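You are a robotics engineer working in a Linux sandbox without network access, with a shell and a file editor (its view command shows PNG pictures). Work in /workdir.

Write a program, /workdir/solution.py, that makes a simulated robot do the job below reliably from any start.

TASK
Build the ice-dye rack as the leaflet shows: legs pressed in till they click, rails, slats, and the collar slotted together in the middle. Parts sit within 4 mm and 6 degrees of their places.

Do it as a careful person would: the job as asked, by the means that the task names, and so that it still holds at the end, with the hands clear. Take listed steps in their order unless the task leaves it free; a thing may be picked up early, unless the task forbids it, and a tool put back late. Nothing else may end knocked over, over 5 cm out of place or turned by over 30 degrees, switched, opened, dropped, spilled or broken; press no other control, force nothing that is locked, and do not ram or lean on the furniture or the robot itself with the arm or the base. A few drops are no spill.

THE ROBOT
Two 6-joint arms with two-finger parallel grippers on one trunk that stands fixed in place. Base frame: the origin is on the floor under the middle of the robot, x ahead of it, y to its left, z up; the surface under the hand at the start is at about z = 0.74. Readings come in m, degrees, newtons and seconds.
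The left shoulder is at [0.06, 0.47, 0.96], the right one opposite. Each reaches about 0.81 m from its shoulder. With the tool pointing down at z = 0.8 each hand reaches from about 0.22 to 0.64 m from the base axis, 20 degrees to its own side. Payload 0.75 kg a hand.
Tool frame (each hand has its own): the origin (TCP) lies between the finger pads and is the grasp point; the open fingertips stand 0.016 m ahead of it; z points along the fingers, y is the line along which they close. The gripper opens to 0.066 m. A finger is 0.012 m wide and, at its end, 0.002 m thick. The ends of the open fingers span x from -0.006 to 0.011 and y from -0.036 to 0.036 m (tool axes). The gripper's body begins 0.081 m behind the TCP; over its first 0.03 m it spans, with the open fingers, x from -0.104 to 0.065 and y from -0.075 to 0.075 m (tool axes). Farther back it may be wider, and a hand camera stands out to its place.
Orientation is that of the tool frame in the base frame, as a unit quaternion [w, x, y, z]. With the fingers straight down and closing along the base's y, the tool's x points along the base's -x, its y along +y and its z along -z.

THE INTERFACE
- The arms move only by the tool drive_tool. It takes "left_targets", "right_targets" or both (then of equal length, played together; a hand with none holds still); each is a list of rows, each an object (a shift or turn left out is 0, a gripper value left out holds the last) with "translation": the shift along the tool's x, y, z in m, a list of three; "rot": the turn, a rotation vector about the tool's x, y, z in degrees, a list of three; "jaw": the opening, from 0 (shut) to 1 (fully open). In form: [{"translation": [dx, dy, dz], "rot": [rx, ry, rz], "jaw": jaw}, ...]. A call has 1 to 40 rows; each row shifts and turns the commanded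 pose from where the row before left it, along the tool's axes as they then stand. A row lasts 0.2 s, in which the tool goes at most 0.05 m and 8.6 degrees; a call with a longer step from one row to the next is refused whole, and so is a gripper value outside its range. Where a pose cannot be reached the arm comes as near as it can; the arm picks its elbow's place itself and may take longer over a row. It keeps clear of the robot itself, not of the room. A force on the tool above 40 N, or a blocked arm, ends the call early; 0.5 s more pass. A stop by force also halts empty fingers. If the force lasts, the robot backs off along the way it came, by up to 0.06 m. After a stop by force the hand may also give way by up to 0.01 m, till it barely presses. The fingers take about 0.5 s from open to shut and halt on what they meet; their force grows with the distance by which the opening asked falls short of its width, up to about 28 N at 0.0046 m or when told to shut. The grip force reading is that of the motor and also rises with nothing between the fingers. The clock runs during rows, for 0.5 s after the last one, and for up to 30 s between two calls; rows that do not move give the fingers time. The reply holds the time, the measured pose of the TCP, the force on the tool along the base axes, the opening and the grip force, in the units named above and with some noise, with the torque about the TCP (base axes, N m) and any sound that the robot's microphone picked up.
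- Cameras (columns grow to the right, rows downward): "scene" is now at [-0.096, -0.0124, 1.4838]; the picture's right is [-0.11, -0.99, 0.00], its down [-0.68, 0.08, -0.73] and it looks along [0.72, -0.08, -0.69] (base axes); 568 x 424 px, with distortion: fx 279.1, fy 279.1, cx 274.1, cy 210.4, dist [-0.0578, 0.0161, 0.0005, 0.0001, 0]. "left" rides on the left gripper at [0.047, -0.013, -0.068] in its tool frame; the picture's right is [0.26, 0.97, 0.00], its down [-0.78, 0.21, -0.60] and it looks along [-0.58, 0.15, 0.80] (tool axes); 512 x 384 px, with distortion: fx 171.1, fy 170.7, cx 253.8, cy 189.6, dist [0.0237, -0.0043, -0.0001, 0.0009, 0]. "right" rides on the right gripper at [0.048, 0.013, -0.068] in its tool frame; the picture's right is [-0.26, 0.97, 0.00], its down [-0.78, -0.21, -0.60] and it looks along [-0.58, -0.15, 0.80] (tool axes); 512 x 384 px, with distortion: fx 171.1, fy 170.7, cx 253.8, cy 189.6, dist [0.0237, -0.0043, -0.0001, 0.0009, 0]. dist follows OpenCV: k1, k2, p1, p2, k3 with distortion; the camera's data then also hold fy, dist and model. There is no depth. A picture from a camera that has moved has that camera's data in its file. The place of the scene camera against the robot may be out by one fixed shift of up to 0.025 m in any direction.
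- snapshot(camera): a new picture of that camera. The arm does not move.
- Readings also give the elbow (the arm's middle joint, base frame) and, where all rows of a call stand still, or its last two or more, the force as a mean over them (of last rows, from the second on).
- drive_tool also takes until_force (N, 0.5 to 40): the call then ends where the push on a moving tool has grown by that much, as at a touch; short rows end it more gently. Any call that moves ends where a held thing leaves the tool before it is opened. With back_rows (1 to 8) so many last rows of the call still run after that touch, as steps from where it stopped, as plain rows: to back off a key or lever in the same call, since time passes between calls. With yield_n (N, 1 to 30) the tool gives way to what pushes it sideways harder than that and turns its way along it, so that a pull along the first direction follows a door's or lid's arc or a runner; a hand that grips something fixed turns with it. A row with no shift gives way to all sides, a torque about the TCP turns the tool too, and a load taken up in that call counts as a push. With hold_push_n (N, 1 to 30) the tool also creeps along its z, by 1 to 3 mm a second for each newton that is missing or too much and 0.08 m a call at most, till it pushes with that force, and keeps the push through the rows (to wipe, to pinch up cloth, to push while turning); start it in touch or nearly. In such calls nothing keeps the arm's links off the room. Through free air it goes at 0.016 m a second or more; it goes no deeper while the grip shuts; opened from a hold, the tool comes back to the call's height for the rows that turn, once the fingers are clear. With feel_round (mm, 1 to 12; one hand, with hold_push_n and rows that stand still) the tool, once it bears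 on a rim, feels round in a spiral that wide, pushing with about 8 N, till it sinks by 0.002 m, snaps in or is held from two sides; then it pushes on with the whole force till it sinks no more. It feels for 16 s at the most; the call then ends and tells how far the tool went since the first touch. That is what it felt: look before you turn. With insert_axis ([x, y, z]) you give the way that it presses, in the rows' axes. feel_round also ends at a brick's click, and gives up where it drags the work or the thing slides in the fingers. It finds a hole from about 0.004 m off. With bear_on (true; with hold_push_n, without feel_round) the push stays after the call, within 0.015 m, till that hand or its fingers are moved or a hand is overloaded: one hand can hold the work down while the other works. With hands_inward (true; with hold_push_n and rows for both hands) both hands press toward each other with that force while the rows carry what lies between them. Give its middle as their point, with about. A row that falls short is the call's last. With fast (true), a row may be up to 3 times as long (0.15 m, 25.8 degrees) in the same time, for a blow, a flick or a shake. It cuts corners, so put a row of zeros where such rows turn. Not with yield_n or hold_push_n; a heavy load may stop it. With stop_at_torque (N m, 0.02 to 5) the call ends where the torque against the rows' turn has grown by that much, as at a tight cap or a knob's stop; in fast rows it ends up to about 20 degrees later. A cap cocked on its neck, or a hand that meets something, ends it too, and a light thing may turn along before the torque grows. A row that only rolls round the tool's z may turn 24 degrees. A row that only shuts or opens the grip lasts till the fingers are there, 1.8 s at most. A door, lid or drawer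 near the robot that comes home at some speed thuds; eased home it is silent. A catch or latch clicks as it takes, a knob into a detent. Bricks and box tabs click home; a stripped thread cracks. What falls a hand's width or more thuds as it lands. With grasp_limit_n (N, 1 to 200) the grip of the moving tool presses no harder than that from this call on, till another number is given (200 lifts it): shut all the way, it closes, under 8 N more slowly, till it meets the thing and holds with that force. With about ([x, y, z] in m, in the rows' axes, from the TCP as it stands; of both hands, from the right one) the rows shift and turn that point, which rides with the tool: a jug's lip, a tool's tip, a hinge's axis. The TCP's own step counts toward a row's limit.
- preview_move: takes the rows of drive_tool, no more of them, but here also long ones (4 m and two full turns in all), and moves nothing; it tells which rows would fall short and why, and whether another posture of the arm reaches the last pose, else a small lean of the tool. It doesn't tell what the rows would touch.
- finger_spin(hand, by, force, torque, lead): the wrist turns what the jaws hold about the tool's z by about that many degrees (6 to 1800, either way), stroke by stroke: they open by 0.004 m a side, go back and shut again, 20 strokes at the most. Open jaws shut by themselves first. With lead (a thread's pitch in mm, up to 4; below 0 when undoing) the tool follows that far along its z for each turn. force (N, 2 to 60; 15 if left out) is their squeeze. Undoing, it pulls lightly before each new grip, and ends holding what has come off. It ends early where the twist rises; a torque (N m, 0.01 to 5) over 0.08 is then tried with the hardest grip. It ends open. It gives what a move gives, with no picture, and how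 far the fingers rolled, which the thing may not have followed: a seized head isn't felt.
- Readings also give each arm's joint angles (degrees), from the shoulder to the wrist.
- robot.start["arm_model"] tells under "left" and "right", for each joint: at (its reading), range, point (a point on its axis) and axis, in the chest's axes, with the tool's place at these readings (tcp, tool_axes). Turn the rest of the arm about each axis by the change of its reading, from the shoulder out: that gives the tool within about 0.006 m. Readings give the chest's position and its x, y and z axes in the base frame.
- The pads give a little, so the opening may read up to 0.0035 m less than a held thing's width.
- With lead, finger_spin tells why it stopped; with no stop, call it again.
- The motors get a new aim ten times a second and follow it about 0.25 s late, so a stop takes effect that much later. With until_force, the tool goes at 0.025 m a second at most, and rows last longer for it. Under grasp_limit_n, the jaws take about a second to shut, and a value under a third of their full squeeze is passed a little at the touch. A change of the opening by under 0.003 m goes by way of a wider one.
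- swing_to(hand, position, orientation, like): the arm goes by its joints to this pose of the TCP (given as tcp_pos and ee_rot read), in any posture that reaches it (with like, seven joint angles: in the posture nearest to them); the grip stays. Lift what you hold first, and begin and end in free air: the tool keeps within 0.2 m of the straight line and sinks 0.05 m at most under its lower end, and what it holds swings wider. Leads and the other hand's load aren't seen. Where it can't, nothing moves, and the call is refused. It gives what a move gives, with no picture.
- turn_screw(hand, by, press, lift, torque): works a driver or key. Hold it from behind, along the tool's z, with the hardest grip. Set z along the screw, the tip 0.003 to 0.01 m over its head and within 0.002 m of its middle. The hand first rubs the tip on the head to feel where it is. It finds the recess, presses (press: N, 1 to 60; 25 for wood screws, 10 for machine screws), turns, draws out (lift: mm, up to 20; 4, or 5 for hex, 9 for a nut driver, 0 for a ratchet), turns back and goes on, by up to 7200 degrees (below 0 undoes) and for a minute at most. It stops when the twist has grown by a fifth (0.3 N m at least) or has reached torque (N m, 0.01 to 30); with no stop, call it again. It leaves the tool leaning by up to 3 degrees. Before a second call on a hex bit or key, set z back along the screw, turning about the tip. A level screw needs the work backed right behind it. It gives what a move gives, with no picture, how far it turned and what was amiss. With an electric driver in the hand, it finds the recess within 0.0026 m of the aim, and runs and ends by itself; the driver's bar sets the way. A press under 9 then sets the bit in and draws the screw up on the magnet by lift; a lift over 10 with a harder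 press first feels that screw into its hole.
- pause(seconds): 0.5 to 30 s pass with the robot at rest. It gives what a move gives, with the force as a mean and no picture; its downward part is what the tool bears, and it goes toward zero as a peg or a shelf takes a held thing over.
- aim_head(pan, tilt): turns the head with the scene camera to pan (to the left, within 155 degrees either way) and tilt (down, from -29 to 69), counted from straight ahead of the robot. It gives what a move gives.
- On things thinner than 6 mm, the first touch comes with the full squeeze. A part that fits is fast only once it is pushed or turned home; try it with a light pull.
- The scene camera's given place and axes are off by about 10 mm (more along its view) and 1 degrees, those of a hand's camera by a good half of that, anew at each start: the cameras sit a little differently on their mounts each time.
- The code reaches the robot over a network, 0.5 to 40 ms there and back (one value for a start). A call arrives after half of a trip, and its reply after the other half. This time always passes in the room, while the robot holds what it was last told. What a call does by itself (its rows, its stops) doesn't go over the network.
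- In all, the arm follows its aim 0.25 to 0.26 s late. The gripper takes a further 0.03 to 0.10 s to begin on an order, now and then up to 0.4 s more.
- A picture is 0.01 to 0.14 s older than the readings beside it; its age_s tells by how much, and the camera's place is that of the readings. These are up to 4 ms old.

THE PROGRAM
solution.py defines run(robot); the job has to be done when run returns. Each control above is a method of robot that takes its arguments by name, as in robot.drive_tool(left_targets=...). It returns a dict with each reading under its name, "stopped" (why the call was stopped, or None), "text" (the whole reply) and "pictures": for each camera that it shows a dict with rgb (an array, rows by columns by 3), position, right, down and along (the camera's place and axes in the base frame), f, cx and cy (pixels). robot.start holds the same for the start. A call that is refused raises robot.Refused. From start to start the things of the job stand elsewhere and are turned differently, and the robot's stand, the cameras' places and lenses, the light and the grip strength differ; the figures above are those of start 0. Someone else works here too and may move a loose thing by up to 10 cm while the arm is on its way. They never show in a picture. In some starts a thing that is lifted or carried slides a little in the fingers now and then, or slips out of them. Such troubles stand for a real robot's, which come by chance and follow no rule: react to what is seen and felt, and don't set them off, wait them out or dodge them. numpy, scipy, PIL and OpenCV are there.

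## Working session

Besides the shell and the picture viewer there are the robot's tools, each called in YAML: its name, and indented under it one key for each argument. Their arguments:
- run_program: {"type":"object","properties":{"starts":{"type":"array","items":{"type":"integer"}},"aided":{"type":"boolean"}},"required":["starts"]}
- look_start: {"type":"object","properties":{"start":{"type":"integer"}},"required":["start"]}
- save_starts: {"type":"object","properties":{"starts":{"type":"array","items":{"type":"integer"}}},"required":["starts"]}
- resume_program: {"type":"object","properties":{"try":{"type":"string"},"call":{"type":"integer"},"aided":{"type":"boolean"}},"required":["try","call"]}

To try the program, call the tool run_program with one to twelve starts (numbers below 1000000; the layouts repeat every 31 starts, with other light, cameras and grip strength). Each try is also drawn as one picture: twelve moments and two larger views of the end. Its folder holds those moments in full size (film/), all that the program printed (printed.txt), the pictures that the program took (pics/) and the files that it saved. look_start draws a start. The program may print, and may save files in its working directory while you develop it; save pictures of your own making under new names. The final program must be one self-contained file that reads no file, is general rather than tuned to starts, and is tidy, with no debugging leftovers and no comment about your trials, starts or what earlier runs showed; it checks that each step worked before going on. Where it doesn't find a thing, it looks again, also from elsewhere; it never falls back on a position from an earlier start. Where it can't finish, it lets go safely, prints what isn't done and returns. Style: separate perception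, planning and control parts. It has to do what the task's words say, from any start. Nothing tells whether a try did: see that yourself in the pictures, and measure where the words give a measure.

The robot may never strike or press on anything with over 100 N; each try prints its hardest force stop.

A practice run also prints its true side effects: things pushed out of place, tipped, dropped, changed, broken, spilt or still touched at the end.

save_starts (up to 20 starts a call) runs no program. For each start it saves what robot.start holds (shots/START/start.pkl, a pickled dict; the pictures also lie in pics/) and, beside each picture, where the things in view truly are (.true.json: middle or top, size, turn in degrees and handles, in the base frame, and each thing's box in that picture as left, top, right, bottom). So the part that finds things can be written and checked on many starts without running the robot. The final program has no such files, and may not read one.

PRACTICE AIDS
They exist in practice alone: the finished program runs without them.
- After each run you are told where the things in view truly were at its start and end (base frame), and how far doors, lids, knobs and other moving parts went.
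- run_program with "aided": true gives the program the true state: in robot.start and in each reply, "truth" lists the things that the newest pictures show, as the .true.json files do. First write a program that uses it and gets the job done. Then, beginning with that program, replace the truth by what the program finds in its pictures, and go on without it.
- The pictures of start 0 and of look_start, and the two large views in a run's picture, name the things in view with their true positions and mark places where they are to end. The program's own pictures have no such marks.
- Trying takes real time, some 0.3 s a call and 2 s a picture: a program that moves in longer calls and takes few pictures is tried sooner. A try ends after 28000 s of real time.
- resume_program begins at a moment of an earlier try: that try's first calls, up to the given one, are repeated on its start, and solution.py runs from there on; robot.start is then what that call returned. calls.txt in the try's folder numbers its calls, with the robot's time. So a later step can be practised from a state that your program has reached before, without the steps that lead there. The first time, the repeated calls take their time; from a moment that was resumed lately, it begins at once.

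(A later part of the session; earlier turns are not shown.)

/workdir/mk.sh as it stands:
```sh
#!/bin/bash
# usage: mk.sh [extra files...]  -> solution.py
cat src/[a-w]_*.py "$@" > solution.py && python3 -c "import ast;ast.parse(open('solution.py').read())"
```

```bash
cd /workdir && cat src/j_job.py
```

```text
# ======================================================================================
# The job
# ======================================================================================
class Builder:
    """Does one move at a time, each chosen from what is known to be done so far."""
    SURVEY = [(0.34, 0.30, 0.96, 0, 0), (0.50, 0.31, 0.94, 0, 15), (0.44, 0.08, 0.94, 20, 15)]
    TABLE_POINTS = [(0.32, 0.0), (0.33, -0.3), (0.5, -0.5), (0.68, -0.32), (0.5, -0.25), (0.66, 0.0), (0.48, 0.0),
                    (0.33, 0.3), (0.5, 0.25), (0.68, 0.3), (0.5, 0.45)]
    TOLERANCE = {'rail': (2.4, 1.6), 'slat': (2.0, 1.2), 'long wall': (1.8, 2.0), 'short wall': (2.6, 2.5)}  # mm, degrees
    MOVES, SEARCHES, STOPS = 150, 3, 8

    def __init__(self, robot):
        self.robot, self.belief = robot, Belief(robot.start)
        self.eyes, self.planner, self.motion = Eyes(robot, self.belief), Planner(self.belief), Motion(robot, self.belief)
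        self.skills = Skills(self.belief, self.eyes, self.planner, self.motion)
        self.seats = leaflet_seats(self.belief.pan)
        self.rng = np.random.default_rng(0)
        self.surveyed = self.reviewed = self.pan_goal = self.trapped = None
        self.pan_moves = 0
        self.redone, self.losses, self.fetches, self.fumbles, self.rethinks = (collections.Counter() for _ in range(5))

    def build(self):
        """A stop, or a calculation that has no answer, ends the move at hand; only many in a row end the job."""
        stops = 0
        for _ in range(self.MOVES):
            try:
                if stops == self.STOPS or not self.next_move():
                    return
                stops = 0
            except (Stopped, ValueError):
                self.reviewed, stops = None, stops + 1
                with contextlib.suppress(Stopped):
                    self.skills.recover()

    def next_move(self):
        """Does the next thing that is due. Returns False when nothing is left that can be done."""
        belief, seats = self.belief, self.open_seats()
        step = seats[0].step if seats else None
        doubtful = [part for part in belief.parts if part.seat and not self.in_place(part, part.seat, 2.0)]
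        if not self.surveyed:
            self.survey()
        elif belief.held():
            self.put_down(belief.held())
        elif self.motion.pops:
            self.unclick(self.motion.pops.pop())
        elif doubtful:
            self.confirm(doubtful[0], doubtful[0].seat, 2.0)
        elif belief.board.lost or belief.pan.lost or belief.strayed():
            return self.search()
        elif self.reviewed != (step,) and step != self.seats[0].step:
            self.review(step)
        elif seats:
            return (self.arrange_pan() or self.clear_rack(seats[0]) or self.dig_out() or self.free_shut_in(seats)
                    or any(map(self.space_walls, seats)) or self.fill([seat for seat in seats if seat.step == step]) or self.rethink())
        else:
            return False
        return True

    def open_seats(self):
        taken = [part.seat for part in self.belief.parts]
        return [seat for seat in self.seats if seat not in taken]

    # ---- finding the parts ---------------------------------------------------------
    def survey(self):
        """A look from the head, then closer ones from both hands, which also show how each arm is off."""
        motion, eyes = self.motion, self.eyes
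        self.robot.aim_head(pan=0, tilt=50)
        for hand in HANDS:
            motion.anchor(hand)
        self.skills.draw_in()
        self.skills.park(*HANDS)
        eyes.sweep('scene', COUNTS)
        for place in self.SURVEY:
            for group in [HANDS] if place[1] > 0.2 else [HANDS[:1], HANDS[1:]]:
                goals = {hand: tool_pose(hand, *(place if hand in group else Skills.PARKED)) for hand in HANDS}
                motion.follow({hand: [motion.joints(hand, T)] for hand, T in goals.items()}, FULL_OPENING, rest=2)
                for hand, data in [(hand, eyes.shoot(hand)) for hand in group]:
                    eyes.study(hand, data, self.belief.parts, list(COUNTS)[1:])
        self.surveyed = True
        self.search()

    def search(self):
        """Looks for missing parts where they were last seen, from the head, round the rack, and then all over the table."""
        belief = self.belief
        lost = belief.strayed()
        self.losses.update(lost)
        elusive = [part for part in lost if self.losses[part] % 2 == 0 and part is not belief.pan]
        skip = self.rng.integers(3) if belief.vain_searches or elusive else 0
        near = [self.views_of(belief.pose(part)[:2, 3], skip) for part in lost]
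        rack = [self.views_of(belief.pose(belief.pan)[:2, 3], skip)] if any(part.seat for part in belief.parts) else []
        table = [self.views_of(place, skip) for place in self.TABLE_POINTS]
        for part in elusive:
            belief.mislay(part)
        for views in near * 2 + [None] + near + rack * 2 + table:
            if not belief.missing():
                break
            if views is None:
                self.skills.park(*HANDS)
                self.eyes.sweep('scene', belief.missing())
            elif view := next(views, None):
                self.skills.visit(*view)
                self.eyes.sweep(view[0], belief.missing())
        for part in belief.parts[2:]:
            if part.lost and not part.seat:
                belief.forget(part)
        belief.vain_searches = belief.vain_searches + 1 if belief.missing() else 0
        return not (belief.pan.lost or belief.board.lost) or belief.vain_searches < self.SEARCHES

    def views_of(self, place, skip):
        """Views of a place on the table, or on the rack if that stands there. So many of the easiest are left till last."""
        built = [self.belief.pose(part)[:3, 3] for part in self.belief.parts if part.seat]
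        z = max([point[2] for point in built if norm(point[:2] - place) < 0.14], default=BOARD_TOP)
        views = list(itertools.islice(self.planner.viewpoints(np.r_[place, z], 0.24), 4))
        yield from views[skip:] + views[:skip]

    def rethink(self):
        """With no move at hand, looks at everything afresh and allows for moving the pan again; later, for undoing the rack."""
        seats = self.open_seats()
        self.rethinks[len(seats)] += 1
        if self.rethinks[len(seats)] > self.SEARCHES:
            return False
        for part in self.belief.loose(seats[0].kind):
            self.belief.loosen(part, self.belief.wander(part))
            self.inspect(part)
            self.trapped = part if self.rethinks[len(seats)] > 1 else None
        self.pan_moves, self.reviewed = 0, None
        return self.search()

    # ---- checking ------------------------------------------------------------------
    def in_place(self, part, seat, grace=0.0):
        """Whether a part is believed to sit in its seat.

        The marks are well inside what is allowed; they come nearer to it for a seat that has been done over.
        """
        if self.belief.is_fast(part):
            return True
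        shift, turn = self.planner.off_seat(part, seat)
        marks = np.minimum(np.add(self.TOLERANCE[part.kind], (grace, grace / 2)), 3.1) + 0.25 * self.redone[seat]
        return not part.lost and shift < min(3.6, marks[0]) * MM and turn < min(5, marks[1]) * DEG

    def unclick(self, point):
        """A pop was heard with a hand at point: the nearest leg no longer counts as pressed in."""
        legs = [leg for leg in self.belief.of_kind('leg') if leg.seat]
        for leg in sorted(legs, key=lambda leg: norm(self.belief.pose(leg)[:3, 3] - point))[:1]:
            leg.seat = None
            self.belief.attach(leg, None)
            self.belief.loosen(leg, self.belief.wander(leg))
            self.inspect(leg)

    def inspect(self, part, sides=1):
        """Looks at a part till it has shown well from so many sides, trying two more at the most."""
        point = self.belief.pose(part)[:3, 3]
        views = (view for reach in (0.2, 0.25) for view in self.planner.viewpoints(point, reach))
        for hand, T in itertools.islice(views, sides + 2):
            self.skills.visit(hand, T)
            match = self.eyes.sweep(hand).matches.get(part)
            sides -= bool(match and match.clear and match.seen > 0.35)
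            if not sides:
                return

    def confirm(self, part, seat, grace):
        """Takes a fresh look at a part that seems to be off its seat, and acts if it is."""
        belief = self.belief
        if part.lost:
            belief.shift(part, belief.pose(seat.base) @ seat.nearest(part.local))
        belief.loosen(part, belief.wander(part))
        belief.pin(part, seat.base, seat.nearest(part.local), seat.grip() / (100 if belief.can_vanish(part) else 1))
        self.inspect(part, 2)
        if self.planner.off_seat(part, seat)[1] < self.TOLERANCE[part.kind][1] * DEG:
            belief.pin(part, seat.base, seat.nearest(part.local), seat.grip())
        if not self.in_place(part, seat, grace):
            self.reseat(part, seat)

    def reseat(self, part, seat):
        """Eases a part into its seat if it is near enough; otherwise it counts as loose from now on."""
        belief, planner = self.belief, self.planner
        print(f'A {part.kind} does not seem to sit well; doing it over.')
        self.redone[seat] += 1
        easy = planner.can_ease(part, seat) and self.redone[seat] % 4
        plan = planner.direct(part, planner.spots(part), Seat(part.kind, belief.pose(part))) if easy else NO_PLAN
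        if not plan.pick:
            part.seat = None
            belief.attach(part, None)
        elif way := self.skills.ease_in(part, plan.pick, seat):
            self.accept(part, seat, self.skills.release(part, way, seat))

    def review(self, step):
        """Looks the rack over from two sides before the next step is begun."""
        belief = self.belief
        built = [part for part in belief.parts if part.seat]
        for part in built:
            if not belief.is_fast(part):
                belief.loosen(part, 0.01 * belief.wander(part))
        top = max(belief.pose(part)[2, 3] for part in built)
        for hand, T in itertools.islice(self.planner.viewpoints(np.r_[belief.pose(belief.pan)[:2, 3], top], 0.21), 2):
            self.skills.visit(hand, T)
            self.eyes.sweep(hand)
        self.reviewed = (step,)

    # ---- building ------------------------------------------------------------------
    def arrange_pan(self):
        """Brings the pan within easy reach, first clearing its way. Returns whether that took a move."""
        belief, planner, pan = self.belief, self.planner, self.belief.pan
        if self.pan_moves == 0:
            self.pan_goal = planner.pan_place(self.open_seats(), self.trapped)
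        self.pan_moves += 1
        if self.pan_goal is not None and self.pan_moves < 12 and differs(belief.pose(pan), self.pan_goal, 14, 180):
            lane = np.vstack([apply(T, pan.shape.corners) for T in (belief.pose(pan), self.pan_goal)])
            for part in planner.in_the_way(self.pan_goal):
                if self.move(planner.aside(part, planner.spots(part), belief.pose(part)[:2, 3], [lane])):
                    return True
            plan = planner.direct(pan, planner.spots(pan), Seat('pan', self.pan_goal))
            if plan.pick:
                self.skills.drag_pan(plan)
                self.inspect(pan)
                return True
        self.pan_goal = None
        return False

    def clear_rack(self, seat):
        """Sets aside the topmost thing on the rack that isn't due yet. Returns whether there was one."""
        belief, planner = self.belief, self.planner
        early = [part for part in belief.things() if part.seat and part.seat.step > seat.step]
        early += [part for part in belief.loose() if part.kind != seat.kind and planner.over_pan(part)]
        early.sort(key=lambda part: (-belief.pose(part)[2, 3] - 0.01 * (part.kind == 'short wall')))
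        return any(self.move(planner.aside(part, planner.spots(part), belief.pose(part)[:2, 3])) for part in early)

    def free_shut_in(self, seats):
        """Fetches a part that the growing rack would shut in. Returns whether there was one."""
        for part in self.planner.shut_in(seats):
            if self.fetches[part] < 3 and self.fetch(part):
                self.fetches[part] += 1
                return True
        return False

    def dig_out(self):
        """Fetches the trapped part, or else takes one more part off the rack. Returns whether that took a move."""
        part = self.trapped
        if part not in self.belief.loose():
            return False
        self.trapped = None
        if self.fetch(part):
            return True
        self.trapped = part if any(map(self.fetch, self.planner.lids(part))) else None
        return bool(self.trapped)

    def fetch(self, part):
        """Sets a part down well within reach, away from the rack. Returns whether that took a move."""
        near = 0.38, math.copysign(0.33, self.belief.pose(part)[1, 3])
        return self.move(self.planner.aside(part, self.planner.spots(part), near))

    def space_walls(self, seat):
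        """Rights a long wall if the two stand too wide or narrow for this seat. Returns whether that took a move."""
        excess = {wall: abs(slot[0]) / MM - 46 for wall, slot in self.planner.slots(seat).items()}
        if len(excess) < 2 or abs(sum(excess.values())) < 2.4 + 0.5 * sum(self.redone[wall.seat] for wall in excess):
            return False
        wall = max(excess, key=lambda wall: abs(excess[wall]))
        self.reseat(wall, wall.seat)
        return True

    def fill(self, seats):
        """Fills one of the seats: with a part that lies on the rack if there is one, else the farthest seat first."""
        belief, planner = self.belief, self.planner
        loose = belief.loose(seats[0].kind)
        for parts, order in (([part for part in loose if planner.over_pan(part)], 1), (loose, -1)):
            if parts:
                middle = np.mean([belief.pose(part)[:3, 3] for part in parts], 0)
                for seat in sorted(seats, key=lambda seat: order * norm(planner.goal(seat)[:3, 3] - middle)):
                    if self.move(planner.choose(parts, seat)):
                        return True
        return any(self.move(planner.make_room(part)) for part in loose)

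    def move(self, plan):
        """Carries a plan out as far as it goes; next time, other grasps are preferred. Returns False if there is no plan."""
        if plan.pick:
            self.planner.mishaps[plan.part, plan.pick.grasp] += 0.3
            if self.skills.pick_up(plan.part, plan.pick):
                self.fumbles[plan.part] = 0
                self.deliver(plan.part, plan.seat)
            else:
                self.fumble(plan.part)
            if plan.part.lost:
                self.planner.mishaps[plan.part, plan.pick.grasp] += 0.7
                self.reviewed = None
        return bool(plan.pick)

    def fumble(self, part):
        """A part that the fingers miss time and again may lie too close to the pan, which then has to give way."""
        self.fumbles[part] += 1
        if self.fumbles[part] % 4 == 0:
            self.pan_goal, self.pan_moves = self.planner.pan_place(self.open_seats(), part), 1

    def deliver(self, part, seat):
        """Takes the held part to a seat, by way of the other hand if need be, and lets go of it there."""
        skills, misses = self.skills, 0
        for _ in range(7):
            plan = self.planner.transfer(part, skills.holding(part), seat) if skills.still_held(part) else NO_PLAN
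            if not plan.pick or misses == (2 if part.kind == 'slat' else 4) or self.belief.pan.lost and seat.base:
                return
            if plan.taker:
                skills.hand_over(part, plan)
                continue
            offset = self.rng.normal(size=6) * (MM, MM, 0, 0, 0, 0.4 * DEG) * (misses > 1)
            if skills.lower(part, plan.place, seat, offset):
                view = skills.release(part, plan.place, seat)
                return self.accept(part, seat, view) if seat.base else None
            misses += 1
            self.belief.loosen(self.belief.pan, 0.03 * self.belief.wander(self.belief.pan))
            self.belief.loosen(part, 0.2 * self.belief.wander(part))

    def accept(self, part, seat, view):
        """Has a part that was just let go of confirmed, unless it is plainly seen to sit well."""
        match = view.matches.get(part)
        if part.kind != 'leg' and not (match and match.good and self.in_place(part, seat)):
            self.confirm(part, seat, 0.4)
        if not self.open_seats():
            self.reviewed = None

    def put_down(self, part):
        """Sets a held part down on a free place."""
        plan = self.planner.aside(part, self.skills.holding(part), self.belief.pose(part)[:2, 3])
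        if plan.pick:
            self.deliver(part, plan.seat)
        if self.belief.held():
            self.skills.let_go(part)

    def finish(self):
        """Lets go, takes the hands clear, and says what isn't done."""
        with contextlib.suppress(Stopped):
            if self.belief.held():
                self.put_down(self.belief.held())
            self.skills.park(*HANDS)
        undone = collections.Counter(seat.kind for seat in self.open_seats())
        print('Not done: ' + ', '.join(f'{count} x {kind}' for kind, count in undone.items()) if undone else 'The rack is built.')


def run(robot):
    builder = Builder(robot)
    try:
        builder.build()
    except Exception as error:
        print(f'Cannot go on: {error!r}')
    builder.finish()
```

```bash
cd /workdir && ./mk.sh && cmp solution.py tmp/final_049.py && echo same; cat tmp/mock.py | head -150; ls -la tmp/mockrun | head -40
```

```text
same
# kinematic mock of the robot: exercises the job logic only.  usage: mock.py TROUBLE LAYOUT...
import sys; _argv=sys.argv; sys.argv=['x']
exec(open('/workdir/tmp/p1.py').read())
os.makedirs('/workdir/tmp/mockrun',exist_ok=True); os.chdir('/workdir/tmp/mockrun')
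TROUBLE=float(_argv[1])
class Refused(Exception): pass
class FakeMatch: good=True; clear=True; seen=1.0; score=0.9
class FakeView:
    def __init__(s,parts): s.matches={p:FakeMatch() for p in parts if p.local is not None and not p.lost}
class Robot:
    Refused=Refused
    def __init__(s,layout):
        s.start=pickle.load(open(f'/workdir/shots/{layout}/start.pkl','rb')); s.truth=truth_belief(layout); s.t=0; s.gap={h:0.066 for h in HANDS}
        s.rng=np.random.default_rng(layout); s.hidden=[]; s.first=True; s.snapped=set()
    def aim_head(s,**k): pass
    def snapshot(s,camera): return {'pictures':{camera:{'rgb':np.zeros((4,4,3))}}}
    def swing_to(s,hand,position,orientation,like): assert len(like)==7; return s.drive_tool(**{hand+'_targets':[{}]})
    def drive_tool(s,**k):
        B=Dbg.b; b=B.belief; r={'stopped':None,'text':''}; s.t+=0.5+0.2*max(map(len,k.values())); r['t']=s.t
        for key,rows in k.items():
            assert 1<=len(rows)<=40
            h=key.split('_')[0]
            for row in rows:
                assert norm(row.get('translation',0))<=0.05 and norm(row.get('rot',0))<=8.6
                if 'jaw' in row:
                    assert 0<=row['jaw']<=1
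                    s.gap[h]=row['jaw']*0.066
                    if row['jaw']==0 and s.rng.random()>TROUBLE: s.gap[h]=(s.way.grasp.width-1.5)*MM
        held=b.held()
        if held and s.rng.random()<TROUBLE/10:
            s.gap[held.parent]=0; r['stopped']='slip'
            pl=next(B.planner.free_places(held,RESTING[held.kind][s.rng.integers(len(RESTING[held.kind]))],b.pose(held)[:2,3]))[1]
            s.hidden.append((held.kind,pl.T))
        elif s.rng.random()<TROUBLE/50: r['stopped']='force'
        for h in HANDS:
            T=b.arms[h].forward(B.motion.goal[h]); x,y,z,w=Rotation.from_matrix(T[:3,:3]).as_quat()
            r[h+'_tcp_pos']=T[:3,3]; r[h+'_ee_rot']=[w,x,y,z]; r[h+'_finger_gap']=s.gap[h]; r[h+'_ft_force']=[0,0,0]; r[h+'_joint angles']=[0]*7
        if held and held.kind=='leg' and any(B.planner.off_seat(held,x)[0]<0.003 for x in B.seats[:4]): r['heard']='snap'
        return r
def fake_study(self,camera,data,parts,search=(),fallen=False):
    b,R=self.belief,self.robot
    if R.first:
        R.first=False
        for p,t in zip(b.parts,R.truth.parts):
            if t.local is not None: b.put(p,t.local,spread(1,0.3)); p.lost=False; p.sightings=3
    for kind,T in list(R.hidden):
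        if kind in search and R.rng.random()<0.6:
            p=next(p for p in b.of_kind(kind) if p.lost); b.put(p,T,spread(1,0.3)); p.lost=False; p.seat=None; R.hidden=[x for x in R.hidden if x[1] is not T]
    for p in parts[:2]:
        if p.parent is b.pan and p.kind!='leg' and R.rng.random()<TROUBLE: b.shift(p,shifted(b.pose(p),EX*0.005))
    return FakeView(parts)
Eyes.study=fake_study
_mis=Belief.mislay
def mis(self,part):
    if part.parent not in HANDS: Dbg.b.robot.hidden.append((part.kind,self.pose(part)))
    _mis(self,part)
Belief.mislay=mis
_take=Skills.take
def take(self,part,way): self.motion.robot.way=way; return _take(self,part,way)
Skills.take=take
exec(compile(open('/workdir/src/z_debug.py').read().replace("pickle.dump((state(b)","0 and pickle.dump((state(b)").replace("pickle.dump({k:v","0 and pickle.dump({k:v"),'z_debug','exec'))
for layout in map(int,_argv[2:]):
    Dbg.t=0; CAP=3000; Dbg.f=open(f'debug{layout}.txt','w',buffering=1); t=time.time(); R=Robot(layout); print(layout,end=' ',flush=True); run(R); print('   sim %.0f s, cpu %.0f s'%(R.t,time.time()-t),flush=True)
total 1820
drwxr-xr-x  3 agent agent   4096 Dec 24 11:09 .
drwxr-xr-x 22 agent agent   4096 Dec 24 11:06 ..
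-rw-r--r--  1 agent agent 591375 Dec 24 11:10 calls.pkl
-rw-r--r--  1 agent agent  29608 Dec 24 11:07 debug0.txt
-rw-r--r--  1 agent agent  48575 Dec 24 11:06 debug1.txt
-rw-r--r--  1 agent agent  50377 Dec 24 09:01 debug10.txt
-rw-r--r--  1 agent agent  61465 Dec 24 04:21 debug11.txt
-rw-r--r--  1 agent agent  21596 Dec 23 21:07 debug12.txt
-rw-r--r--  1 agent agent  78841 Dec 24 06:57 debug13.txt
-rw-r--r--  1 agent agent  40168 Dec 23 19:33 debug14.txt
-rw-r--r--  1 agent agent  59088 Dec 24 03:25 debug142.txt
-rw-r--r--  1 agent agent  29827 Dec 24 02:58 debug18.txt
-rw-r--r--  1 agent agent  59301 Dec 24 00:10 debug19.txt
-rw-r--r--  1 agent agent  59802 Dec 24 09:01 debug2.txt
-rw-r--r--  1 agent agent  49237 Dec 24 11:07 debug20.txt
-rw-r--r--  1 agent agent  30999 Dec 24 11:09 debug21.txt
-rw-r--r--  1 agent agent  54811 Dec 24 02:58 debug23.txt
-rw-r--r--  1 agent agent  58098 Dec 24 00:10 debug25.txt
-rw-r--r--  1 agent agent  68864 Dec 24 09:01 debug26.txt
-rw-r--r--  1 agent agent  26666 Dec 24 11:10 debug28.txt
-rw-r--r--  1 agent agent  65669 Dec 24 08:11 debug3.txt
-rw-r--r--  1 agent agent  28620 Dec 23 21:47 debug4.txt
-rw-r--r--  1 agent agent  74840 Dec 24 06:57 debug5.txt
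-rw-r--r--  1 agent agent  29499 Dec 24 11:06 debug6.txt
-rw-r--r--  1 agent agent  53658 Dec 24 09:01 debug7.txt
-rw-r--r--  1 agent agent  50157 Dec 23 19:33 debug8.txt
-rw-r--r--  1 agent agent  68265 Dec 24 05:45 debug9.txt
drwxr-xr-x  2 agent agent   4096 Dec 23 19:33 looks
```

```bash
cd /workdir && cat src/g_plan.py
```

```text
# ======================================================================================
# Planning, part 1: where the parts belong, and the ways to hold them
# ======================================================================================
class Seat:
    """A place T for a part, in the frame of base: the pan, or None for the room.

    The part is free above the height entry and guided below the height guided; step counts as on the leaflet.
    """
    PLAY = {'leg': (0.25, 0.25, 0.3, 0.4, 0.4, 90), 'rail': (0.5, 0.5, 0.3, 1.0, 0.2, 0.3), 'slat': (90, 0.4, 0.3, 1.0, 0.3, 0.3),
            'long wall': (90, 90, 0.4, 1.0, 0.3, 90), 'short wall': (90, 90, 0.5, 1.5, 0.5, 90)}

    def __init__(self, kind, T, base=None, step=0, entry=0.0, guided=0.0):
        self.kind, self.T, self.base, self.step, self.entry, self.guided = kind, T, base, step, entry, guided

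    def grip(self):
        """How closely the seat fixes its part, as an information matrix in the frame of base."""
        play = np.array(self.PLAY[self.kind])
        return np.linalg.inv(spread(play[:3], play[3:], self.T[:3, :3]))

    def nearest(self, T):
        """Of the seated poses that look alike, the one that is turned most like T."""
        return min(self.T @ symmetries(self.kind), key=lambda seated: norm(difference(seated, T)[3:]))


def leaflet_seats(pan):
    steps = [('leg', itertools.product((-105, 105), (-68, 68)), 29.5, 0, 13.4, 9),
             ('rail', [(0, -68), (0, 68)], 60.7, 0, 12.3, 7),
             ('slat', [(36 * k, 0) for k in range(-2, 3)], 69.7, 90, 8, 7),
             ('long wall', [(0, -46), (0, 46)], 95.7, 0, 0, 0),
             ('short wall', [(-66, 0), (66, 0)], 95.7, 90, 40, 14)]
    return [Seat(kind, flat_pose(x * MM, y * MM, z * MM, yaw * DEG), pan, step, entry * MM, guided * MM)
            for step, (kind, places, z, yaw, entry, guided) in enumerate(steps, 2) for x, y in places]


@functools.lru_cache(maxsize=None)
def symmetries(kind):
    """The turns that leave a part looking the same."""
    return np.array([flat_pose(0, 0, 0, a * DEG) for a in range(0, 360, 15 if kind == 'leg' else 180)])


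class Grasp:
    """The tool's pose T in a part's frame, the direction it comes from, and the width between the fingers in mm.

    Fingers that close from a start askew to T turn the part square to themselves. Each of the slacks
    is an opening beyond the width, with its price.
    """

    def __init__(self, T, approach, width, cost=0.0, slacks=((22, 0.0), (11, 0.3)), start=None):
        self.T, self.approach, self.width, self.cost, self.slacks = T, approach, width, cost, slacks
        self.start = T if start is None else start
        self.heading = self.start[:3, :3] @ T[:3, :3].T @ approach

    def askew(self, angle):
        """The same grasp, begun with the tool rolled about the part's length."""
        pivot = apply(self.T, (0.002, 0, 0.008))
        start = pose(pivot, rot(EX * angle)) @ pose(-pivot) @ self.T
        return Grasp(self.T, self.approach, self.width, self.cost + 0.8 + 2 * abs(angle), self.slacks, start)


def grasp_family(approach, closing, width, depth, sites, cost=0.0, **options):
    """Grasps through each site at several leans, with the fingertips' lowest corner depth mm beyond the site."""
    upright = np.array([cross(closing, approach), closing, approach]).T
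    for site, lean in itertools.product(sites, np.arange(-45, 46, 15) * DEG):
        R = upright @ rot(EY * lean)
        advance = (depth - 8 * abs(math.sin(lean))) / math.cos(lean)
        origin = np.array(site) + R @ (-2, 0, advance - 16)
        off_centre = norm(np.array(site) - approach * (site @ approach)) / 70
        yield Grasp(pose(origin * MM, R), approach, width, cost + 0.6 * (lean / (45 * DEG)) ** 2 + 0.7 * off_centre ** 2, **options)


def grasp_sites(kind):
    """The arguments of grasp_family for each side that a kind of part may rest on."""
    def along(places, z=0.0):
        return [np.array([x, 0, z]) for x in sorted({sign * x for x in places for sign in (1, -1)})]

    return {
        'leg': [(-EZ, EY, 18, 13, [EZ * 8]), (EX, EY, 18, 6.5, [EZ * z for z in (-24, -12, 0, 12)])],
        'slat': [(-EZ, EY, 12, 4, along((0, 20, 40, 52)))],
        'rail': [(-EZ, EY, 18, 4, along((0, 18, 36, 54, 72), -4)), (EZ, EY, 18, 6, along((18, 54))),
                 (EY, EZ, 22, 6, along((18, 54)))],
        'long wall': [(-EZ, EY, 10, 10, along((0, 20, 40), 8)), (EZ, EY, 10, 10, along((0, 45), -8)),
                      (EY, EZ, 40, 3, along((0, 22, 44)))],
        'short wall': [(-EZ, EY, 10, 8, along((0, 15, 30, 58), 10)), (EZ, EY, 10, 10, along((0, 25), -8)),
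                       (EY, EZ, 40, 3, along((0, 24)))],
        'pan': [(-EZ, EY, 2.4, 6, [np.array([x, 98.6, 4]) for x in (-60, -30, 0, 30, 60)]),
                (-EZ, EX, 2.4, 6, [np.array([133.5, y, 4]) for y in (-30, 0, 30)])]}[kind]


@functools.lru_cache(maxsize=None)
def grasps_for(kind):
    """Every grasp that can set a kind of part down."""
    return [grasp for family in grasp_sites(kind) for grasp in grasp_family(*family)]


@functools.lru_cache(maxsize=None)
def picks_for(kind):
    """Adds the grasps for parts that lie awkwardly: with the hand turned round, askew, or by a wall's end tooth."""
    grasps = list(grasps_for(kind))
    grasps += [grasp for approach, closing, *rest in grasp_sites(kind) if not approach[2]
               for grasp in grasp_family(approach, -closing, *rest, cost=0.3)]
    if kind not in ('leg', 'pan'):
        grasps += [grasp.askew(angle * DEG) for grasp in grasps_for(kind) for angle in (-30, -15, 15, 30)
                   if grasp.approach[2] and grasp.T[:3, 2] @ grasp.approach > 0.8]
    if kind in ('long wall', 'short wall'):
        width, middle, up = (18.35, 80.8, 1) if kind == 'long wall' else (16.35, 59.8, -1)
        sites = [np.array([x, 0, z * up]) for x in (-middle, middle) for z in (10, 14, 17, 21)]
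        teeth = [grasp for closing in (EX, -EX) for grasp in grasp_family(EY, closing, width, 3.5, sites, 1.0, slacks=((7, 0.0),))]
        grasps += [grasp for grasp in teeth if distance(make_fingers(width + 7), grasp.T, SHAPES[kind], np.eye(4)) > MM]
    return grasps


# ======================================================================================
# Planning, part 2: reach, clearance, and the choice of hands and grasps
# ======================================================================================
HOVER = 45 * MM
SHORTFALL = collections.defaultdict(lambda: 4.5 * MM, slat=7.5 * MM, rail=7 * MM)  # how much too shallow a grasp may be
HANDOVER_COST, RELAY_COST, DRAG_COST = 2.0, 2.0, 1.5


class Way:
    """One way for a hand to hold a part at a pose: the grasp, the symmetry it is turned by, the room around it."""

    def __init__(self, hand, grasp, symmetry, cost, opening=0.0):
        self.hand, self.grasp, self.symmetry, self.cost, self.opening = hand, grasp, symmetry, cost, opening

    def tool(self, T):
        return T @ self.symmetry @ self.grasp.T

    def backed_off(self, T, gap):
        """The open hand, gap short of the grasp."""
        return T @ self.symmetry @ self.grasp.start @ pose(-gap * self.grasp.approach @ self.grasp.T[:3, :3])


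class Spot:
    """All ways for one hand to hold a part that rests at T. Clearance is worked out only when asked for.

    To pick the part the hand comes from above, square to it; to place it, it also has to reach lift higher.
    """

    def __init__(self, planner, hand, part, T, grasps, lift=None):
        self.planner, self.hand, self.part, self.T, self.grasps = planner, hand, part, T, grasps
        self.turns = symmetries(part.kind)
        frames = T @ self.turns
        held = frames[None] @ np.array([g.T for g in grasps])[:, None]
        self.tools = tools = frames[None] @ np.array([g.start for g in grasps])[:, None] if lift is None else held
        raised = tools + pose(EZ * (lift or 0.01)) - np.eye(4)
        headings = np.array([(g.approach, g.heading) for g in grasps]) @ frames[:, 2, :3].T
        down = headings.min(1) < -0.35 if lift is None else tools[..., 2, 2] < -0.58
        level = np.minimum(np.abs(held[..., 2, 1]), np.abs(tools[..., 2, 1])) < (0.14 if part.kind == 'leg' else 0.5)
        self.costs = np.where(down & level, np.maximum(planner.strain(hand, tools), planner.strain(hand, raised)), np.inf)
        self.bounds, self.known = self.costs.min(1), {}

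    def best(self, index):
        """The cheapest clear way with that grasp, or None."""
        if index not in self.known:
            best, grasp = None, self.grasps[index]
            for turn in np.argsort(self.costs[index]):
                cost = self.costs[index, turn]
                if not cost < (best.cost if best else np.inf):
                    break
                for extra, price in grasp.slacks:
                    room = self.planner.room(self.tools[index, turn], min(66, grasp.width + extra), self.part)
                    total = cost + price + 1.5 * ramp(room, 8 * MM, 1.5 * MM)
                    if room > 1.5 * MM and total < (best.cost if best else np.inf):
                        best = Way(self.hand, grasp, self.turns[turn], total, min(66, grasp.width + extra))
                    if room > 8 * MM:
                        break
            self.known[index] = best
        return self.known[index]


class Held:
    """Stands in for a Spot once the part is in the hand: there is just the one grasp."""

    def __init__(self, hand, grasp):
        self.hand, self.grasps, self.bounds = hand, [grasp], np.zeros(1)

    def best(self, index):
        return Way(self.hand, self.grasps[index], np.eye(4), 0.0)


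class Plan:
    """Pick by one way and place by another; with a handover, the part meets the taker at the pose meeting."""

    def __init__(self, cost, part=None, seat=None, pick=None, place=None, taker=None, meeting=None):
        self.cost, self.part, self.seat = cost, part, seat
        self.pick, self.place, self.taker, self.meeting = pick, place, taker, meeting


NO_PLAN = Plan(np.inf)


def cheapest(plans):
    return min(plans, key=lambda plan: plan.cost, default=NO_PLAN)


class Planner:
    SPINE = np.array([[0.002, 0, 0.008, 1], [0, 0, -0.03, 1], [0, 0, -0.105, 1], [0, 0, -0.2, 1]])
    GIRTH = np.array([0.008, 0.026, 0.07, 0.045])

    def __init__(self, belief, gone=(), filled=()):
        """It can suppose that some parts are gone, and that some seats are filled."""
        self.belief, self.gone, self.filled = belief, gone, filled
        self.mishaps = collections.Counter()

    def strain(self, hand, tools):
        """How awkward tool poses are for an arm; infinite where it can't take them."""
        arm = self.belief.arms[hand]
        q = arm.rough_reading(tools, self.belief.error(hand))
        outward = np.sin(q[..., 1] + arm.UPPER_LEAN) * np.sin(q[..., 0]) * arm.links[0] * np.sign(arm.shoulder[1])
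        cost = (ramp(q[..., 2], 62 * DEG, 31 * DEG) ** 2 + ramp(q[..., 4], 35 * DEG, 18 * DEG)
                + 0.3 * (q[..., 3] / math.pi) ** 2 + 0.3 * (q[..., 5] / math.pi) ** 4
                + (hand == 'left') * 3 * ramp(outward, -0.02, 0.02))
        leeway, gap = np.minimum(q - arm.limits[:, 0], arm.limits[:, 1] - q).min(-1), arm.body_gap(q)
        possible = (q[..., 2] > 31 * DEG) & (q[..., 4] > 18 * DEG) & (leeway > 1.5 * DEG) & (gap > 4 * MM)
        return np.where(possible, cost + 1.5 * ramp(leeway, 7 * DEG, 1.5 * DEG) + 1.5 * ramp(gap, 25 * MM, 4 * MM), np.inf)

    def gap_to_things(self, shape, T, without, beyond, give=6 * MM):
        """The gap between a shape and everything on the table. The table and the board count as lower by give."""
        belief = self.belief
        lowest = float((shape.wire @ T[2, :3]).min() + T[2, 3])
        gap = min(beyond, lowest - TABLE + give)
        bodies = [(part.shape, belief.pose(part), 0) for part in belief.things() if part not in (*without, *self.gone)]
        bodies += [(SHAPES[seat.kind], self.goal(seat), 0) for seat in self.filled]
        if not belief.board.lost:
            board = belief.pose(belief.board)
            bodies += [(belief.board.shape, shifted(board, -EZ * give), 0), (FITTINGS, board, 3 * MM), (LEAFLET, board, -10 * MM)]
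        for other, placed, grace in bodies:
            if lowest - (other.corners @ placed[2, :3]).max() - placed[2, 3] < beyond:
                gap = min(gap, distance(shape, T, other, placed, beyond - min(grace, 0)) + grace)
        return gap

    def room(self, tool, opening, part):
        """The gap round a hand that is open for a part; none if something else lies between its fingertips."""
        opening, give = round(opening), SHORTFALL[part.kind] + 2 * MM
        gap = self.gap_to_things(make_gripper(opening), tool, [part], 9 * MM, give)
        return gap if gap <= 0 or self.gap_to_things(make_bite(opening), tool, [part], MM, give) > -MM else 0.0

    def goal(self, seat):
        """Where a part has to go. A short wall goes where the long walls' slots really are."""
        T, slots = self.belief.pose(seat.base) @ seat.T, self.slots(seat)
        if len(slots) == 2:
            a, b = sorted(slots.values(), key=lambda slot: slot[0])
            return T @ flat_pose(*(a + b)[:2] / 2, 0, math.atan2(b[1] - a[1], b[0] - a[0]))
        return T

    def slots(self, seat):
        """For a short wall's seat: where in its frame each long wall has its slot."""
        walls = [wall for wall in self.belief.of_kind('long wall') if wall.seat and seat.base and seat.kind == 'short wall']
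        return {wall: min((apply(inv(seat.T) @ wall.local, EX * x) for x in (-0.066, 0.066)), key=norm) for wall in walls}

    def off_seat(self, part, seat):
        """The distance and the angle between a part and its seat."""
        own = inv(self.belief.pose(seat.base) @ seat.T) @ self.belief.pose(part)
        if part.kind == 'leg':
            return norm(own[:3, 3]), angle_between(own[:3, 2], EZ)
        sides = [pose(R=rot(EX * k * math.pi / 2)) for k in range(4 if part.kind == 'slat' else 1)]
        return norm(own[:3, 3]), min(norm(rotvec((own @ side @ turn)[:3, :3])) for side in sides for turn in symmetries(part.kind))

    def can_ease(self, part, seat):
        """Whether a part is so near its seat that it can be slid there without being lifted out."""
        x, y, z = apply(inv(self.belief.pose(seat.base) @ seat.T), self.belief.pose(part)[:3, 3]) / MM
        along, across, above = {'slat': (20, 1.8, 3.5), 'long wall': (12, 8, 4), 'short wall': (10, 10, 17)}.get(part.kind, (0, 0, 0))
        return not part.lost and abs(x) < along and abs(y) < across and abs(z) < above and self.off_seat(part, seat)[1] < 9 * DEG

    def near_edge(self, x):
        """The price of having a part close to the table's front edge."""
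        return ramp(x - self.belief.pose(self.belief.board)[0, 3], -0.11, -0.2)

    def over_pan(self, part):
        centre = apply(inv(self.belief.pose(self.belief.pan)), self.belief.pose(part)[:3, 3])
        return (np.abs(centre[:2]) < self.belief.pan.shape.half[:2]).all()
< truncated lines 275-326 >
...ef, self.belief.pose(part)[:3, 3]
        built = [other for other in belief.things() if other.seat and other.kind != 'leg']
        if not Planner(belief, gone=built).easiest_pick(part):
            return []
        top = [other for other in built if all(other.seat.step >= each.seat.step for each in built) and not self.covered(other)]
        return sorted(top, key=lambda other: norm(belief.pose(other)[:3, 3] - point))

    def direct(self, part, sources, seat):
        """The cheapest plan in which one hand takes the part from one of the sources to the seat."""
        best = NO_PLAN
        for source in sources:
            target = Spot(self, source.hand, part, self.goal(seat), source.grasps, seat.entry + 0.008)
            prices = np.array([g.cost + self.mishaps[part, g] for g in source.grasps])
            bounds = source.bounds + target.bounds + prices
            for index in np.argsort(bounds):
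                if not bounds[index] < best.cost:
                    break
                place = target.best(index)
                pick = place and source.best(index)
                if pick and pick.cost + place.cost + prices[index] < best.cost:
                    best = Plan(pick.cost + place.cost + prices[index], part, seat, pick, place)
        return best

    def transfer(self, part, sources, seat):
        """As direct, or by way of the other hand."""
        best = self.direct(part, sources, seat)
        for source in sources:
            if best.cost > HANDOVER_COST:
                target = Spot(self, OTHER[source.hand], part, self.goal(seat), grasps_for(part.kind), seat.entry + 0.008)
                best = self._by_handover(part, source, target, seat, best)
        return best

    def relay(self, part, sources, seat, method=None):
        """A plan that stands the part where a new grasp takes it on to the seat; its cost is that of both moves."""
        places = self.free_places(part, np.eye(3), (0.38, self.goal(seat)[1, 3] / 2))
        return self._by_way_of(places, part, sources, seat, method or self.direct, self.direct)

    def detour(self, part, sources, seat):
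        """As relay, but the part changes hands on the way there, or is laid down on any side and changes hands later."""
        near = 0.40, math.copysign(0.28, self.belief.pose(part)[1, 3])
        laid = [self._by_way_of(self.free_places(part, R, near), part, sources, seat, self.direct, self.transfer) for R in RESTING[part.kind]]
        return cheapest(laid + [self.relay(part, sources, seat, self.transfer)])

    def _by_way_of(self, places, part, sources, seat, there, onward):
        best, least = NO_PLAN, RELAY_COST + HANDOVER_COST * (self.transfer in (there, onward))
        for price, place in itertools.islice(places, 14):
            if least + 2 * price > best.cost - 1.5 * (least > RELAY_COST):
                break
            first = there(part, sources, place)
            if RELAY_COST + price + first.cost < best.cost:
                first.cost += RELAY_COST + price + onward(part, self.spots(part, place.T), seat).cost
                best = cheapest([best, first])
        return best

    def aside(self, part, sources, near, keep_out=()):
        """A plan that sets the part down on the board close to near, upright if that can be."""
        keep_out = [apply(self.belief.pose(self.belief.pan), self.belief.pan.shape.corners), *keep_out]
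        for R in RESTING[part.kind]:
            best = NO_PLAN
            for price, place in itertools.islice(self.free_places(part, R, near, keep_out), 25):
                if price > best.cost:
                    break
                plan = self.direct(part, sources, place)
                if price + plan.cost < best.cost:
                    best = Plan(price + plan.cost, part, place, plan.pick, plan.place)
            if best.pick:
                return best
        return NO_PLAN

    def free_places(self, part, R, near, keep_out=()):
        """Prices and seats, cheapest first, at which the part, turned by R, rests on the board or in the pan."""
        belief, cell, origin = self.belief, 0.004, np.array([0.1, -0.8])
        board, pan = belief.pose(belief.board), belief.pose(belief.pan)

        def cover(outlines):
            mask = np.zeros((400, 200), np.uint8)
            for points in outlines:
                cv2.fillConvexPoly(mask, cv2.convexHull(np.round((points[:, :2] - origin) / cell).astype(np.int32)), 1)
            return mask

        def depth(mask, points):
            return sample(cv2.distanceTransform(mask, cv2.DIST_L2, 3), (points - origin) / cell) * cell

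        outlines = [apply(board, hull) for hull in FITTINGS.hulls + LEAFLET.hulls] + [apply(pan, hull) for hull in belief.pan.shape.hulls[:-1]]
        outlines += [apply(belief.pose(p), p.shape.corners) for p in belief.things() if p not in (part, belief.pan)]
        length, width, height = np.abs(R) @ part.shape.half
        x, y, yaw = (a.ravel() for a in np.meshgrid(np.arange(0.25, 0.72, 0.012), np.arange(-0.56, 0.5, 0.012),
                                                    np.arange(0, 180, 15 if length > width else 180) * DEG))
        centres = np.c_[x, y]
        spines = centres[:, None] + np.c_[np.cos(yaw), np.sin(yaw)][:, None] * np.linspace(-1, 1, 9)[:, None] * (length - width)
        clear = depth(1 - cover(outlines + list(keep_out)), spines).min(1) - width
        borne = depth(cover([apply(board, belief.board.shape.corners)]), spines[:, 1:-1]).min(1) > width + 0.006
        prices = 1.5 * ramp(clear, 0.035, 0.012) + 2 * np.linalg.norm(centres - near, axis=1) + self.near_edge(x)
        prices[~borne | (clear < 0.012)] = np.inf
        while np.isfinite(prices.min()):
            i = prices.argmin()
            in_pan = (np.abs(apply(inv(pan), (x[i], y[i], pan[2, 3]))) < belief.pan.shape.half).all()
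            floor = pan[2, 3] + PAN_FLOOR if in_pan else pan[2, 3] - belief.pan.shape.half[2]
            yield prices[i], Seat(part.kind, flat_pose(x[i], y[i], floor + height, yaw[i]) @ pose(R=R))
            prices[(np.linalg.norm(centres - centres[i], axis=1) < 0.04) & (np.abs(wrap(2 * (yaw - yaw[i]))) < 70 * DEG)] = np.inf

    def in_the_way(self, T):
        """The loose parts that the pan would sweep up on its way to T."""
        belief = self.belief
        stations = [blend(belief.pose(belief.pan), T, share) for share in (0.25, 0.5, 0.75, 1)]
        return [part for part in belief.loose()
                if min(distance(part.shape, belief.pose(part), belief.pan.shape, at) for at in stations) < 8 * MM]

    def pan_place(self, seats, trapped):
        """Where on the board the pan should stand so that the arms reach its open seats, and a part trapped beside it."""
        belief, pan = self.belief, self.belief.pan
        now, board = belief.pose(pan), belief.pose(belief.board)
        supply = {kind: 'left' if sum(belief.pose(p)[1, 3] for p in belief.loose(kind)) > 0 else 'right' for kind in COUNTS}

        def effort(T, seat):
            part, grasps = belief.of_kind(seat.kind)[0], grasps_for(seat.kind)[:7 if seat.kind == 'leg' else None]
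            prices = np.array([grasp.cost for grasp in grasps])
            return min(8, *((Spot(self, hand, part, T @ seat.T, grasps, seat.entry + 0.008).bounds + prices).min()
                            + 1.2 * (hand != supply[seat.kind]) for hand in HANDS))

        def trouble(T):
            beside = trapped in belief.loose() and not self.over_pan(trapped)
            gap = distance(pan.shape, T, trapped.shape, belief.pose(trapped), 0.04) if beside else 0.04
            return sum(effort(T, seat) for seat in seats) + 20 * ramp(gap, 0.04, 0.015)

        best = trouble(now), now
        for shift in itertools.product(np.arange(-0.18, 0.1, 0.02), np.arange(-0.12, 0.13, 0.015), [0]):
            T = shifted(now, shift)
            on_board = (np.abs(apply(inv(board) @ T, pan.shape.corners)[:, :2]) < belief.board.shape.half[:2] + 0.008).all()
            if on_board and T[0, 3] < 0.52 and all(distance(pan.shape, blend(now, T, share), FITTINGS, board) > least
                                                  for share, least in ((1, 6 * MM), (0.5, 0))):
                cost = DRAG_COST + 8 * norm(shift) + len(self.in_the_way(T)) * 0.7 + trouble(T)
                best = min(best, (cost, T), key=lambda item: item[0])
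        return best[1]

    def _by_handover(self, part, source, target, seat, best):
        givers, takers = np.flatnonzero(np.isfinite(source.bounds)), np.flatnonzero(np.isfinite(target.bounds))
        if not len(givers) or not len(takers):
            return best
        turns = symmetries(part.kind)
        a = (np.array([source.grasps[i].T for i in givers]) @ self.SPINE.T)[:, :3]
        b = (turns[None] @ np.array([target.grasps[i].T for i in takers])[:, None] @ self.SPINE.T)[..., :3, :]
        apart = np.linalg.norm(a[:, None, None, :, :, None] - b[None, :, :, :, None, :], axis=3)
        apart = (apart - self.GIRTH[:, None] - self.GIRTH).min((-1, -2))
        prices = [np.array([spot.bounds[i] + spot.grasps[i].cost + self.mishaps[part, spot.grasps[i]] for i in rows])
                  for spot, rows in ((source, givers), (target, takers))]
        bounds = HANDOVER_COST + prices[0][:, None, None] + prices[1][None, :, None] + 1.5 * ramp(apart, 0.04, 0.0)
        bounds[apart < -0.006] = np.inf
        checks = 0
        for flat in np.argsort(bounds, axis=None):
            i, j, k = np.unravel_index(flat, bounds.shape)
            if not bounds[i, j, k] < best.cost or checks > 250:
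                break
            pick = source.best(givers[i])
            place = pick and target.best(takers[j])
            if not place:
                continue
            cost = bounds[i, j, k] + pick.cost - source.bounds[givers[i]] + place.cost - target.bounds[takers[j]]
            taker = Way(target.hand, place.grasp, turns[k], 0.0, place.grasp.width + 20)
            if cost < best.cost:
                checks += 1
                price, meeting = self._meeting(part, pick, taker)
                if cost + price < best.cost:
                    best = Plan(cost + price, part, seat, pick, place, taker, meeting)
        return best

    def _meeting(self, part, giver, taker):
        """The price and the pose of the best place in the air at which both hands can hold the part."""
        held, coming = giver.grasp.T, taker.tool(np.eye(4))
        side = unit(held[:3, 2] - coming[:3, 2]) * (-1 if giver.hand == 'left' else 1)
        common = held[:3, 2] + coming[:3, 2]
        common = unit(common if norm(common) > 0.05 else cross(side, held[:3, 1] + 0.01))
        if norm(cross(side, common)) < 0.9:
            return np.inf, None
        frame = np.array([cross(side, -common), side, -common])
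        poses = np.array([pose((x, 0, 0.97), rot(EY * -pitch * DEG) @ frame) for x in (0.34, 0.4, 0.46) for pitch in (0, 25, 50, 75)])
        backed = taker.backed_off(np.eye(4), HOVER)
        costs = self.strain(giver.hand, poses @ held) + np.maximum(*(self.strain(taker.hand, poses @ T) for T in (coming, backed)))
        costs += self.near_edge(poses[:, 0, 3])
        if not np.isfinite(costs.min()):
            return np.inf, None
        shapes = make_gripper(round(giver.grasp.width + 20)), make_gripper(round(taker.opening))
        leaving = shifted(held, -HOVER / 2 * giver.grasp.approach)
        gap = min(distance(shapes[0], A, shapes[1], B, 0.03)
                  for A, B in ((held, coming), (held, blend(coming, backed, 0.5)), (leaving, coming)))
        return (np.inf if gap < 7 * MM else costs.min() + 1.5 * ramp(gap, 0.025, 0.007)), poses[costs.argmin()]

    def viewpoints(self, point, reach):
        """Hands and tool poses whose camera looks at a point from reach away: the easiest, then unlike ones."""
        options = []
        for hand, turn, pitch in itertools.product(HANDS, (0, -60, 60), (-15, 0, 15, 30)):
            arm = self.belief.arms[hand]
            heading = math.atan2(*(point - arm.shoulder)[1::-1]) + turn * DEG
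            R = rot(EZ * heading) @ rot(EY * -pitch * DEG) @ TOOL_DOWN
            camera = pose(R=R) @ arm.mount
            T = pose(point - camera[:3, 2] * reach - camera[:3, 3], R)
            options.append([float(self.strain(hand, T)) + (pitch + 15) / 40 + abs(turn) / 300, hand, T, heading])
        while True:
            best = min(options, key=lambda option: option[0])
            if not np.isfinite(best[0]):
                return
            if self.gap_to_things(make_gripper(66), best[2], [], 0.03) > 0.025:
                yield best[1], best[2]
                for option in options:
                    option[0] += 1.5 * ramp(abs(wrap(option[3] - best[3])), 70 * DEG, 0)
            best[0] = np.inf

    def way_in(self):
        """If the left arm stands beyond the airer's post: joint readings that draw it back under the bar, and in."""
        belief, arm, q = self.belief, self.belief.arms['left'], self.belief.q['left']
        post = math.atan2(*(apply(belief.pose(belief.board), AIRER_POST) - arm.shoulder)[1::-1])
        clear, on_edge = max(q[0], post + 23 * DEG), np.array([0, 12, -90]) * DEG
        wrists = [rot(EZ * waist) @ (reach, 0, 0.235) for waist, reach in
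                  ((clear, 0.42), (clear, 0.3), (clear, 0.18), (clear, 0.07), (-10 * DEG, 0.07), (-10 * DEG, 0.15))]
        joints = [q] + [arm.inverse(pose(arm.shoulder + wrist + EZ * arm.links[2])) for wrist in wrists]
        return [np.r_[each[:3], on_edge] for each in joints if q[0] > post]

    def route(self, hand, q_goal):
        """Joint readings that lead a hand and its load to q_goal, raised on the way as far as needed."""
        belief = self.belief
        arm, q_now, error = belief.arms[hand], belief.q[hand], belief.error(hand)
        bodies = [(make_gripper(2 * round(belief.gap[hand] / MM / 2)), np.eye(4))]
        bodies += [(part.shape, part.local) for part in belief.parts if part.parent == hand and not part.lost]
        other = make_gripper(66), belief.pose(OTHER[hand])
        count = int(np.clip(np.abs(q_goal - q_now).max() / (6 * DEG), 3, 16))
        best = np.inf, None
        for lift in np.array([0, 3, 6, 10, 14, 19, 25]) * DEG:
            corners = [arm.raised(q_now, lift), arm.raised(q_goal, lift)]
            cost = lift / DEG * 0.01
            for q in np.linspace(*corners, count + 1)[1:-1]:
                tool = arm.true_pose(q, error)[0]
                gap = min(min(self.gap_to_things(shape, tool @ T, [], 0.03), distance(shape, tool @ T, *other, 0.03))
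                          for shape, T in bodies)
                cost += ramp(gap, 0.028, -0.01) ** 2 * 5
                if cost > best[0]:
                    break
            best = min(best, (cost, corners * int(lift > 0) + [q_goal]), key=lambda item: item[0])
            if best[0] < lift / DEG * 0.01 + 0.03:
                break
        return best[1]
```

```bash
cd /workdir && grep -v -E "^\s*[0-9.]+\s+(look|study|drive)" tmp/mockrun/debug0.txt | tail -40 | cut -c1-220
```

```text
 268.8   39  > move plan cinf None None -> None None
 268.8   39  < move = False
 268.8   39  > move plan cinf None None -> None None
 268.8   39  < move = False
 268.8   39  > rethink
 268.8   39   > inspect le21
 269.9   39    look 53 right bo0:0.90/1.0 d[0. 0. 0.] [0. 0. 0.] pa1:0.90/1.0 d[0. 0. 0.] [0. 0. 0.] ra2:0.90/1.0 ra3:0.90/1.0 lo4:0.90/1.0 lo5:0.90/1.0 sh7:0.90/1.0 sh8:0.90/1.0 sl10:0.90/1.0 sl11:0.90/1.0 sl12:0.90/1.0
 269.9   39   > search
 269.9   39   < search = True
 269.9   39  < rethink = True
 269.9   39  < pan_place (seat(leg 105 68) seat(rail 0 -68) seat(rail 0 68) seat(slat -72 0) seat(slat -36 0) seat(slat 0 0) seat(slat 36 0) seat(slat 72 0) seat(long wall 0 -46) seat(long wall 0 46) seat(short wall -66 
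 269.9   42  > move plan cinf None None -> None None
 269.9   42  < move = False
 269.9   44  > move plan cinf None None -> None None
 269.9   44  < move = False
 269.9   47  > move plan cinf None None -> None None
 269.9   47  < move = False
 269.9   47  > move plan cinf None None -> None None
 269.9   47  < move = False
 269.9   47  > rethink
 269.9   47   > inspect le21
 271.0   47    look 54 right bo0:0.90/1.0 d[0. 0. 0.] [0. 0. 0.] pa1:0.90/1.0 d[0. 0. 0.] [0. 0. 0.] ra2:0.90/1.0 ra3:0.90/1.0 lo4:0.90/1.0 lo5:0.90/1.0 sh7:0.90/1.0 sh8:0.90/1.0 sl10:0.90/1.0 sl11:0.90/1.0 sl12:0.90/1.0
 271.0   47   > search
 271.0   47   < search = True
 271.0   47  < rethink = True
 271.0   48  < pan_place (seat(leg 105 68) seat(rail 0 -68) seat(rail 0 68) seat(slat -72 0) seat(slat -36 0) seat(slat 0 0) seat(slat 36 0) seat(slat 72 0) seat(long wall 0 -46) seat(long wall 0 46) seat(short wall -66 
 271.0   50  > move plan cinf None None -> None None
 271.0   50  < move = False
 271.0   52  > move plan cinf None None -> None None
 271.0   52  < move = False
 271.0   55  > move plan cinf None None -> None None
 271.0   55  < move = False
 271.0   55  > move plan cinf None None -> None None
 271.0   55  < move = False
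 271.0   55  > rethink
 271.0   55  < rethink = False
 271.0   55  > finish
 273.7   55  END le17 seat(leg 105 -68) [0. 0. 0.]
 273.7   55  END le18 seat(leg -105 68) [-0. -0. -0.]
 273.7   55  END le19 seat(leg -105 -68) [-0.  0. -0.]
```

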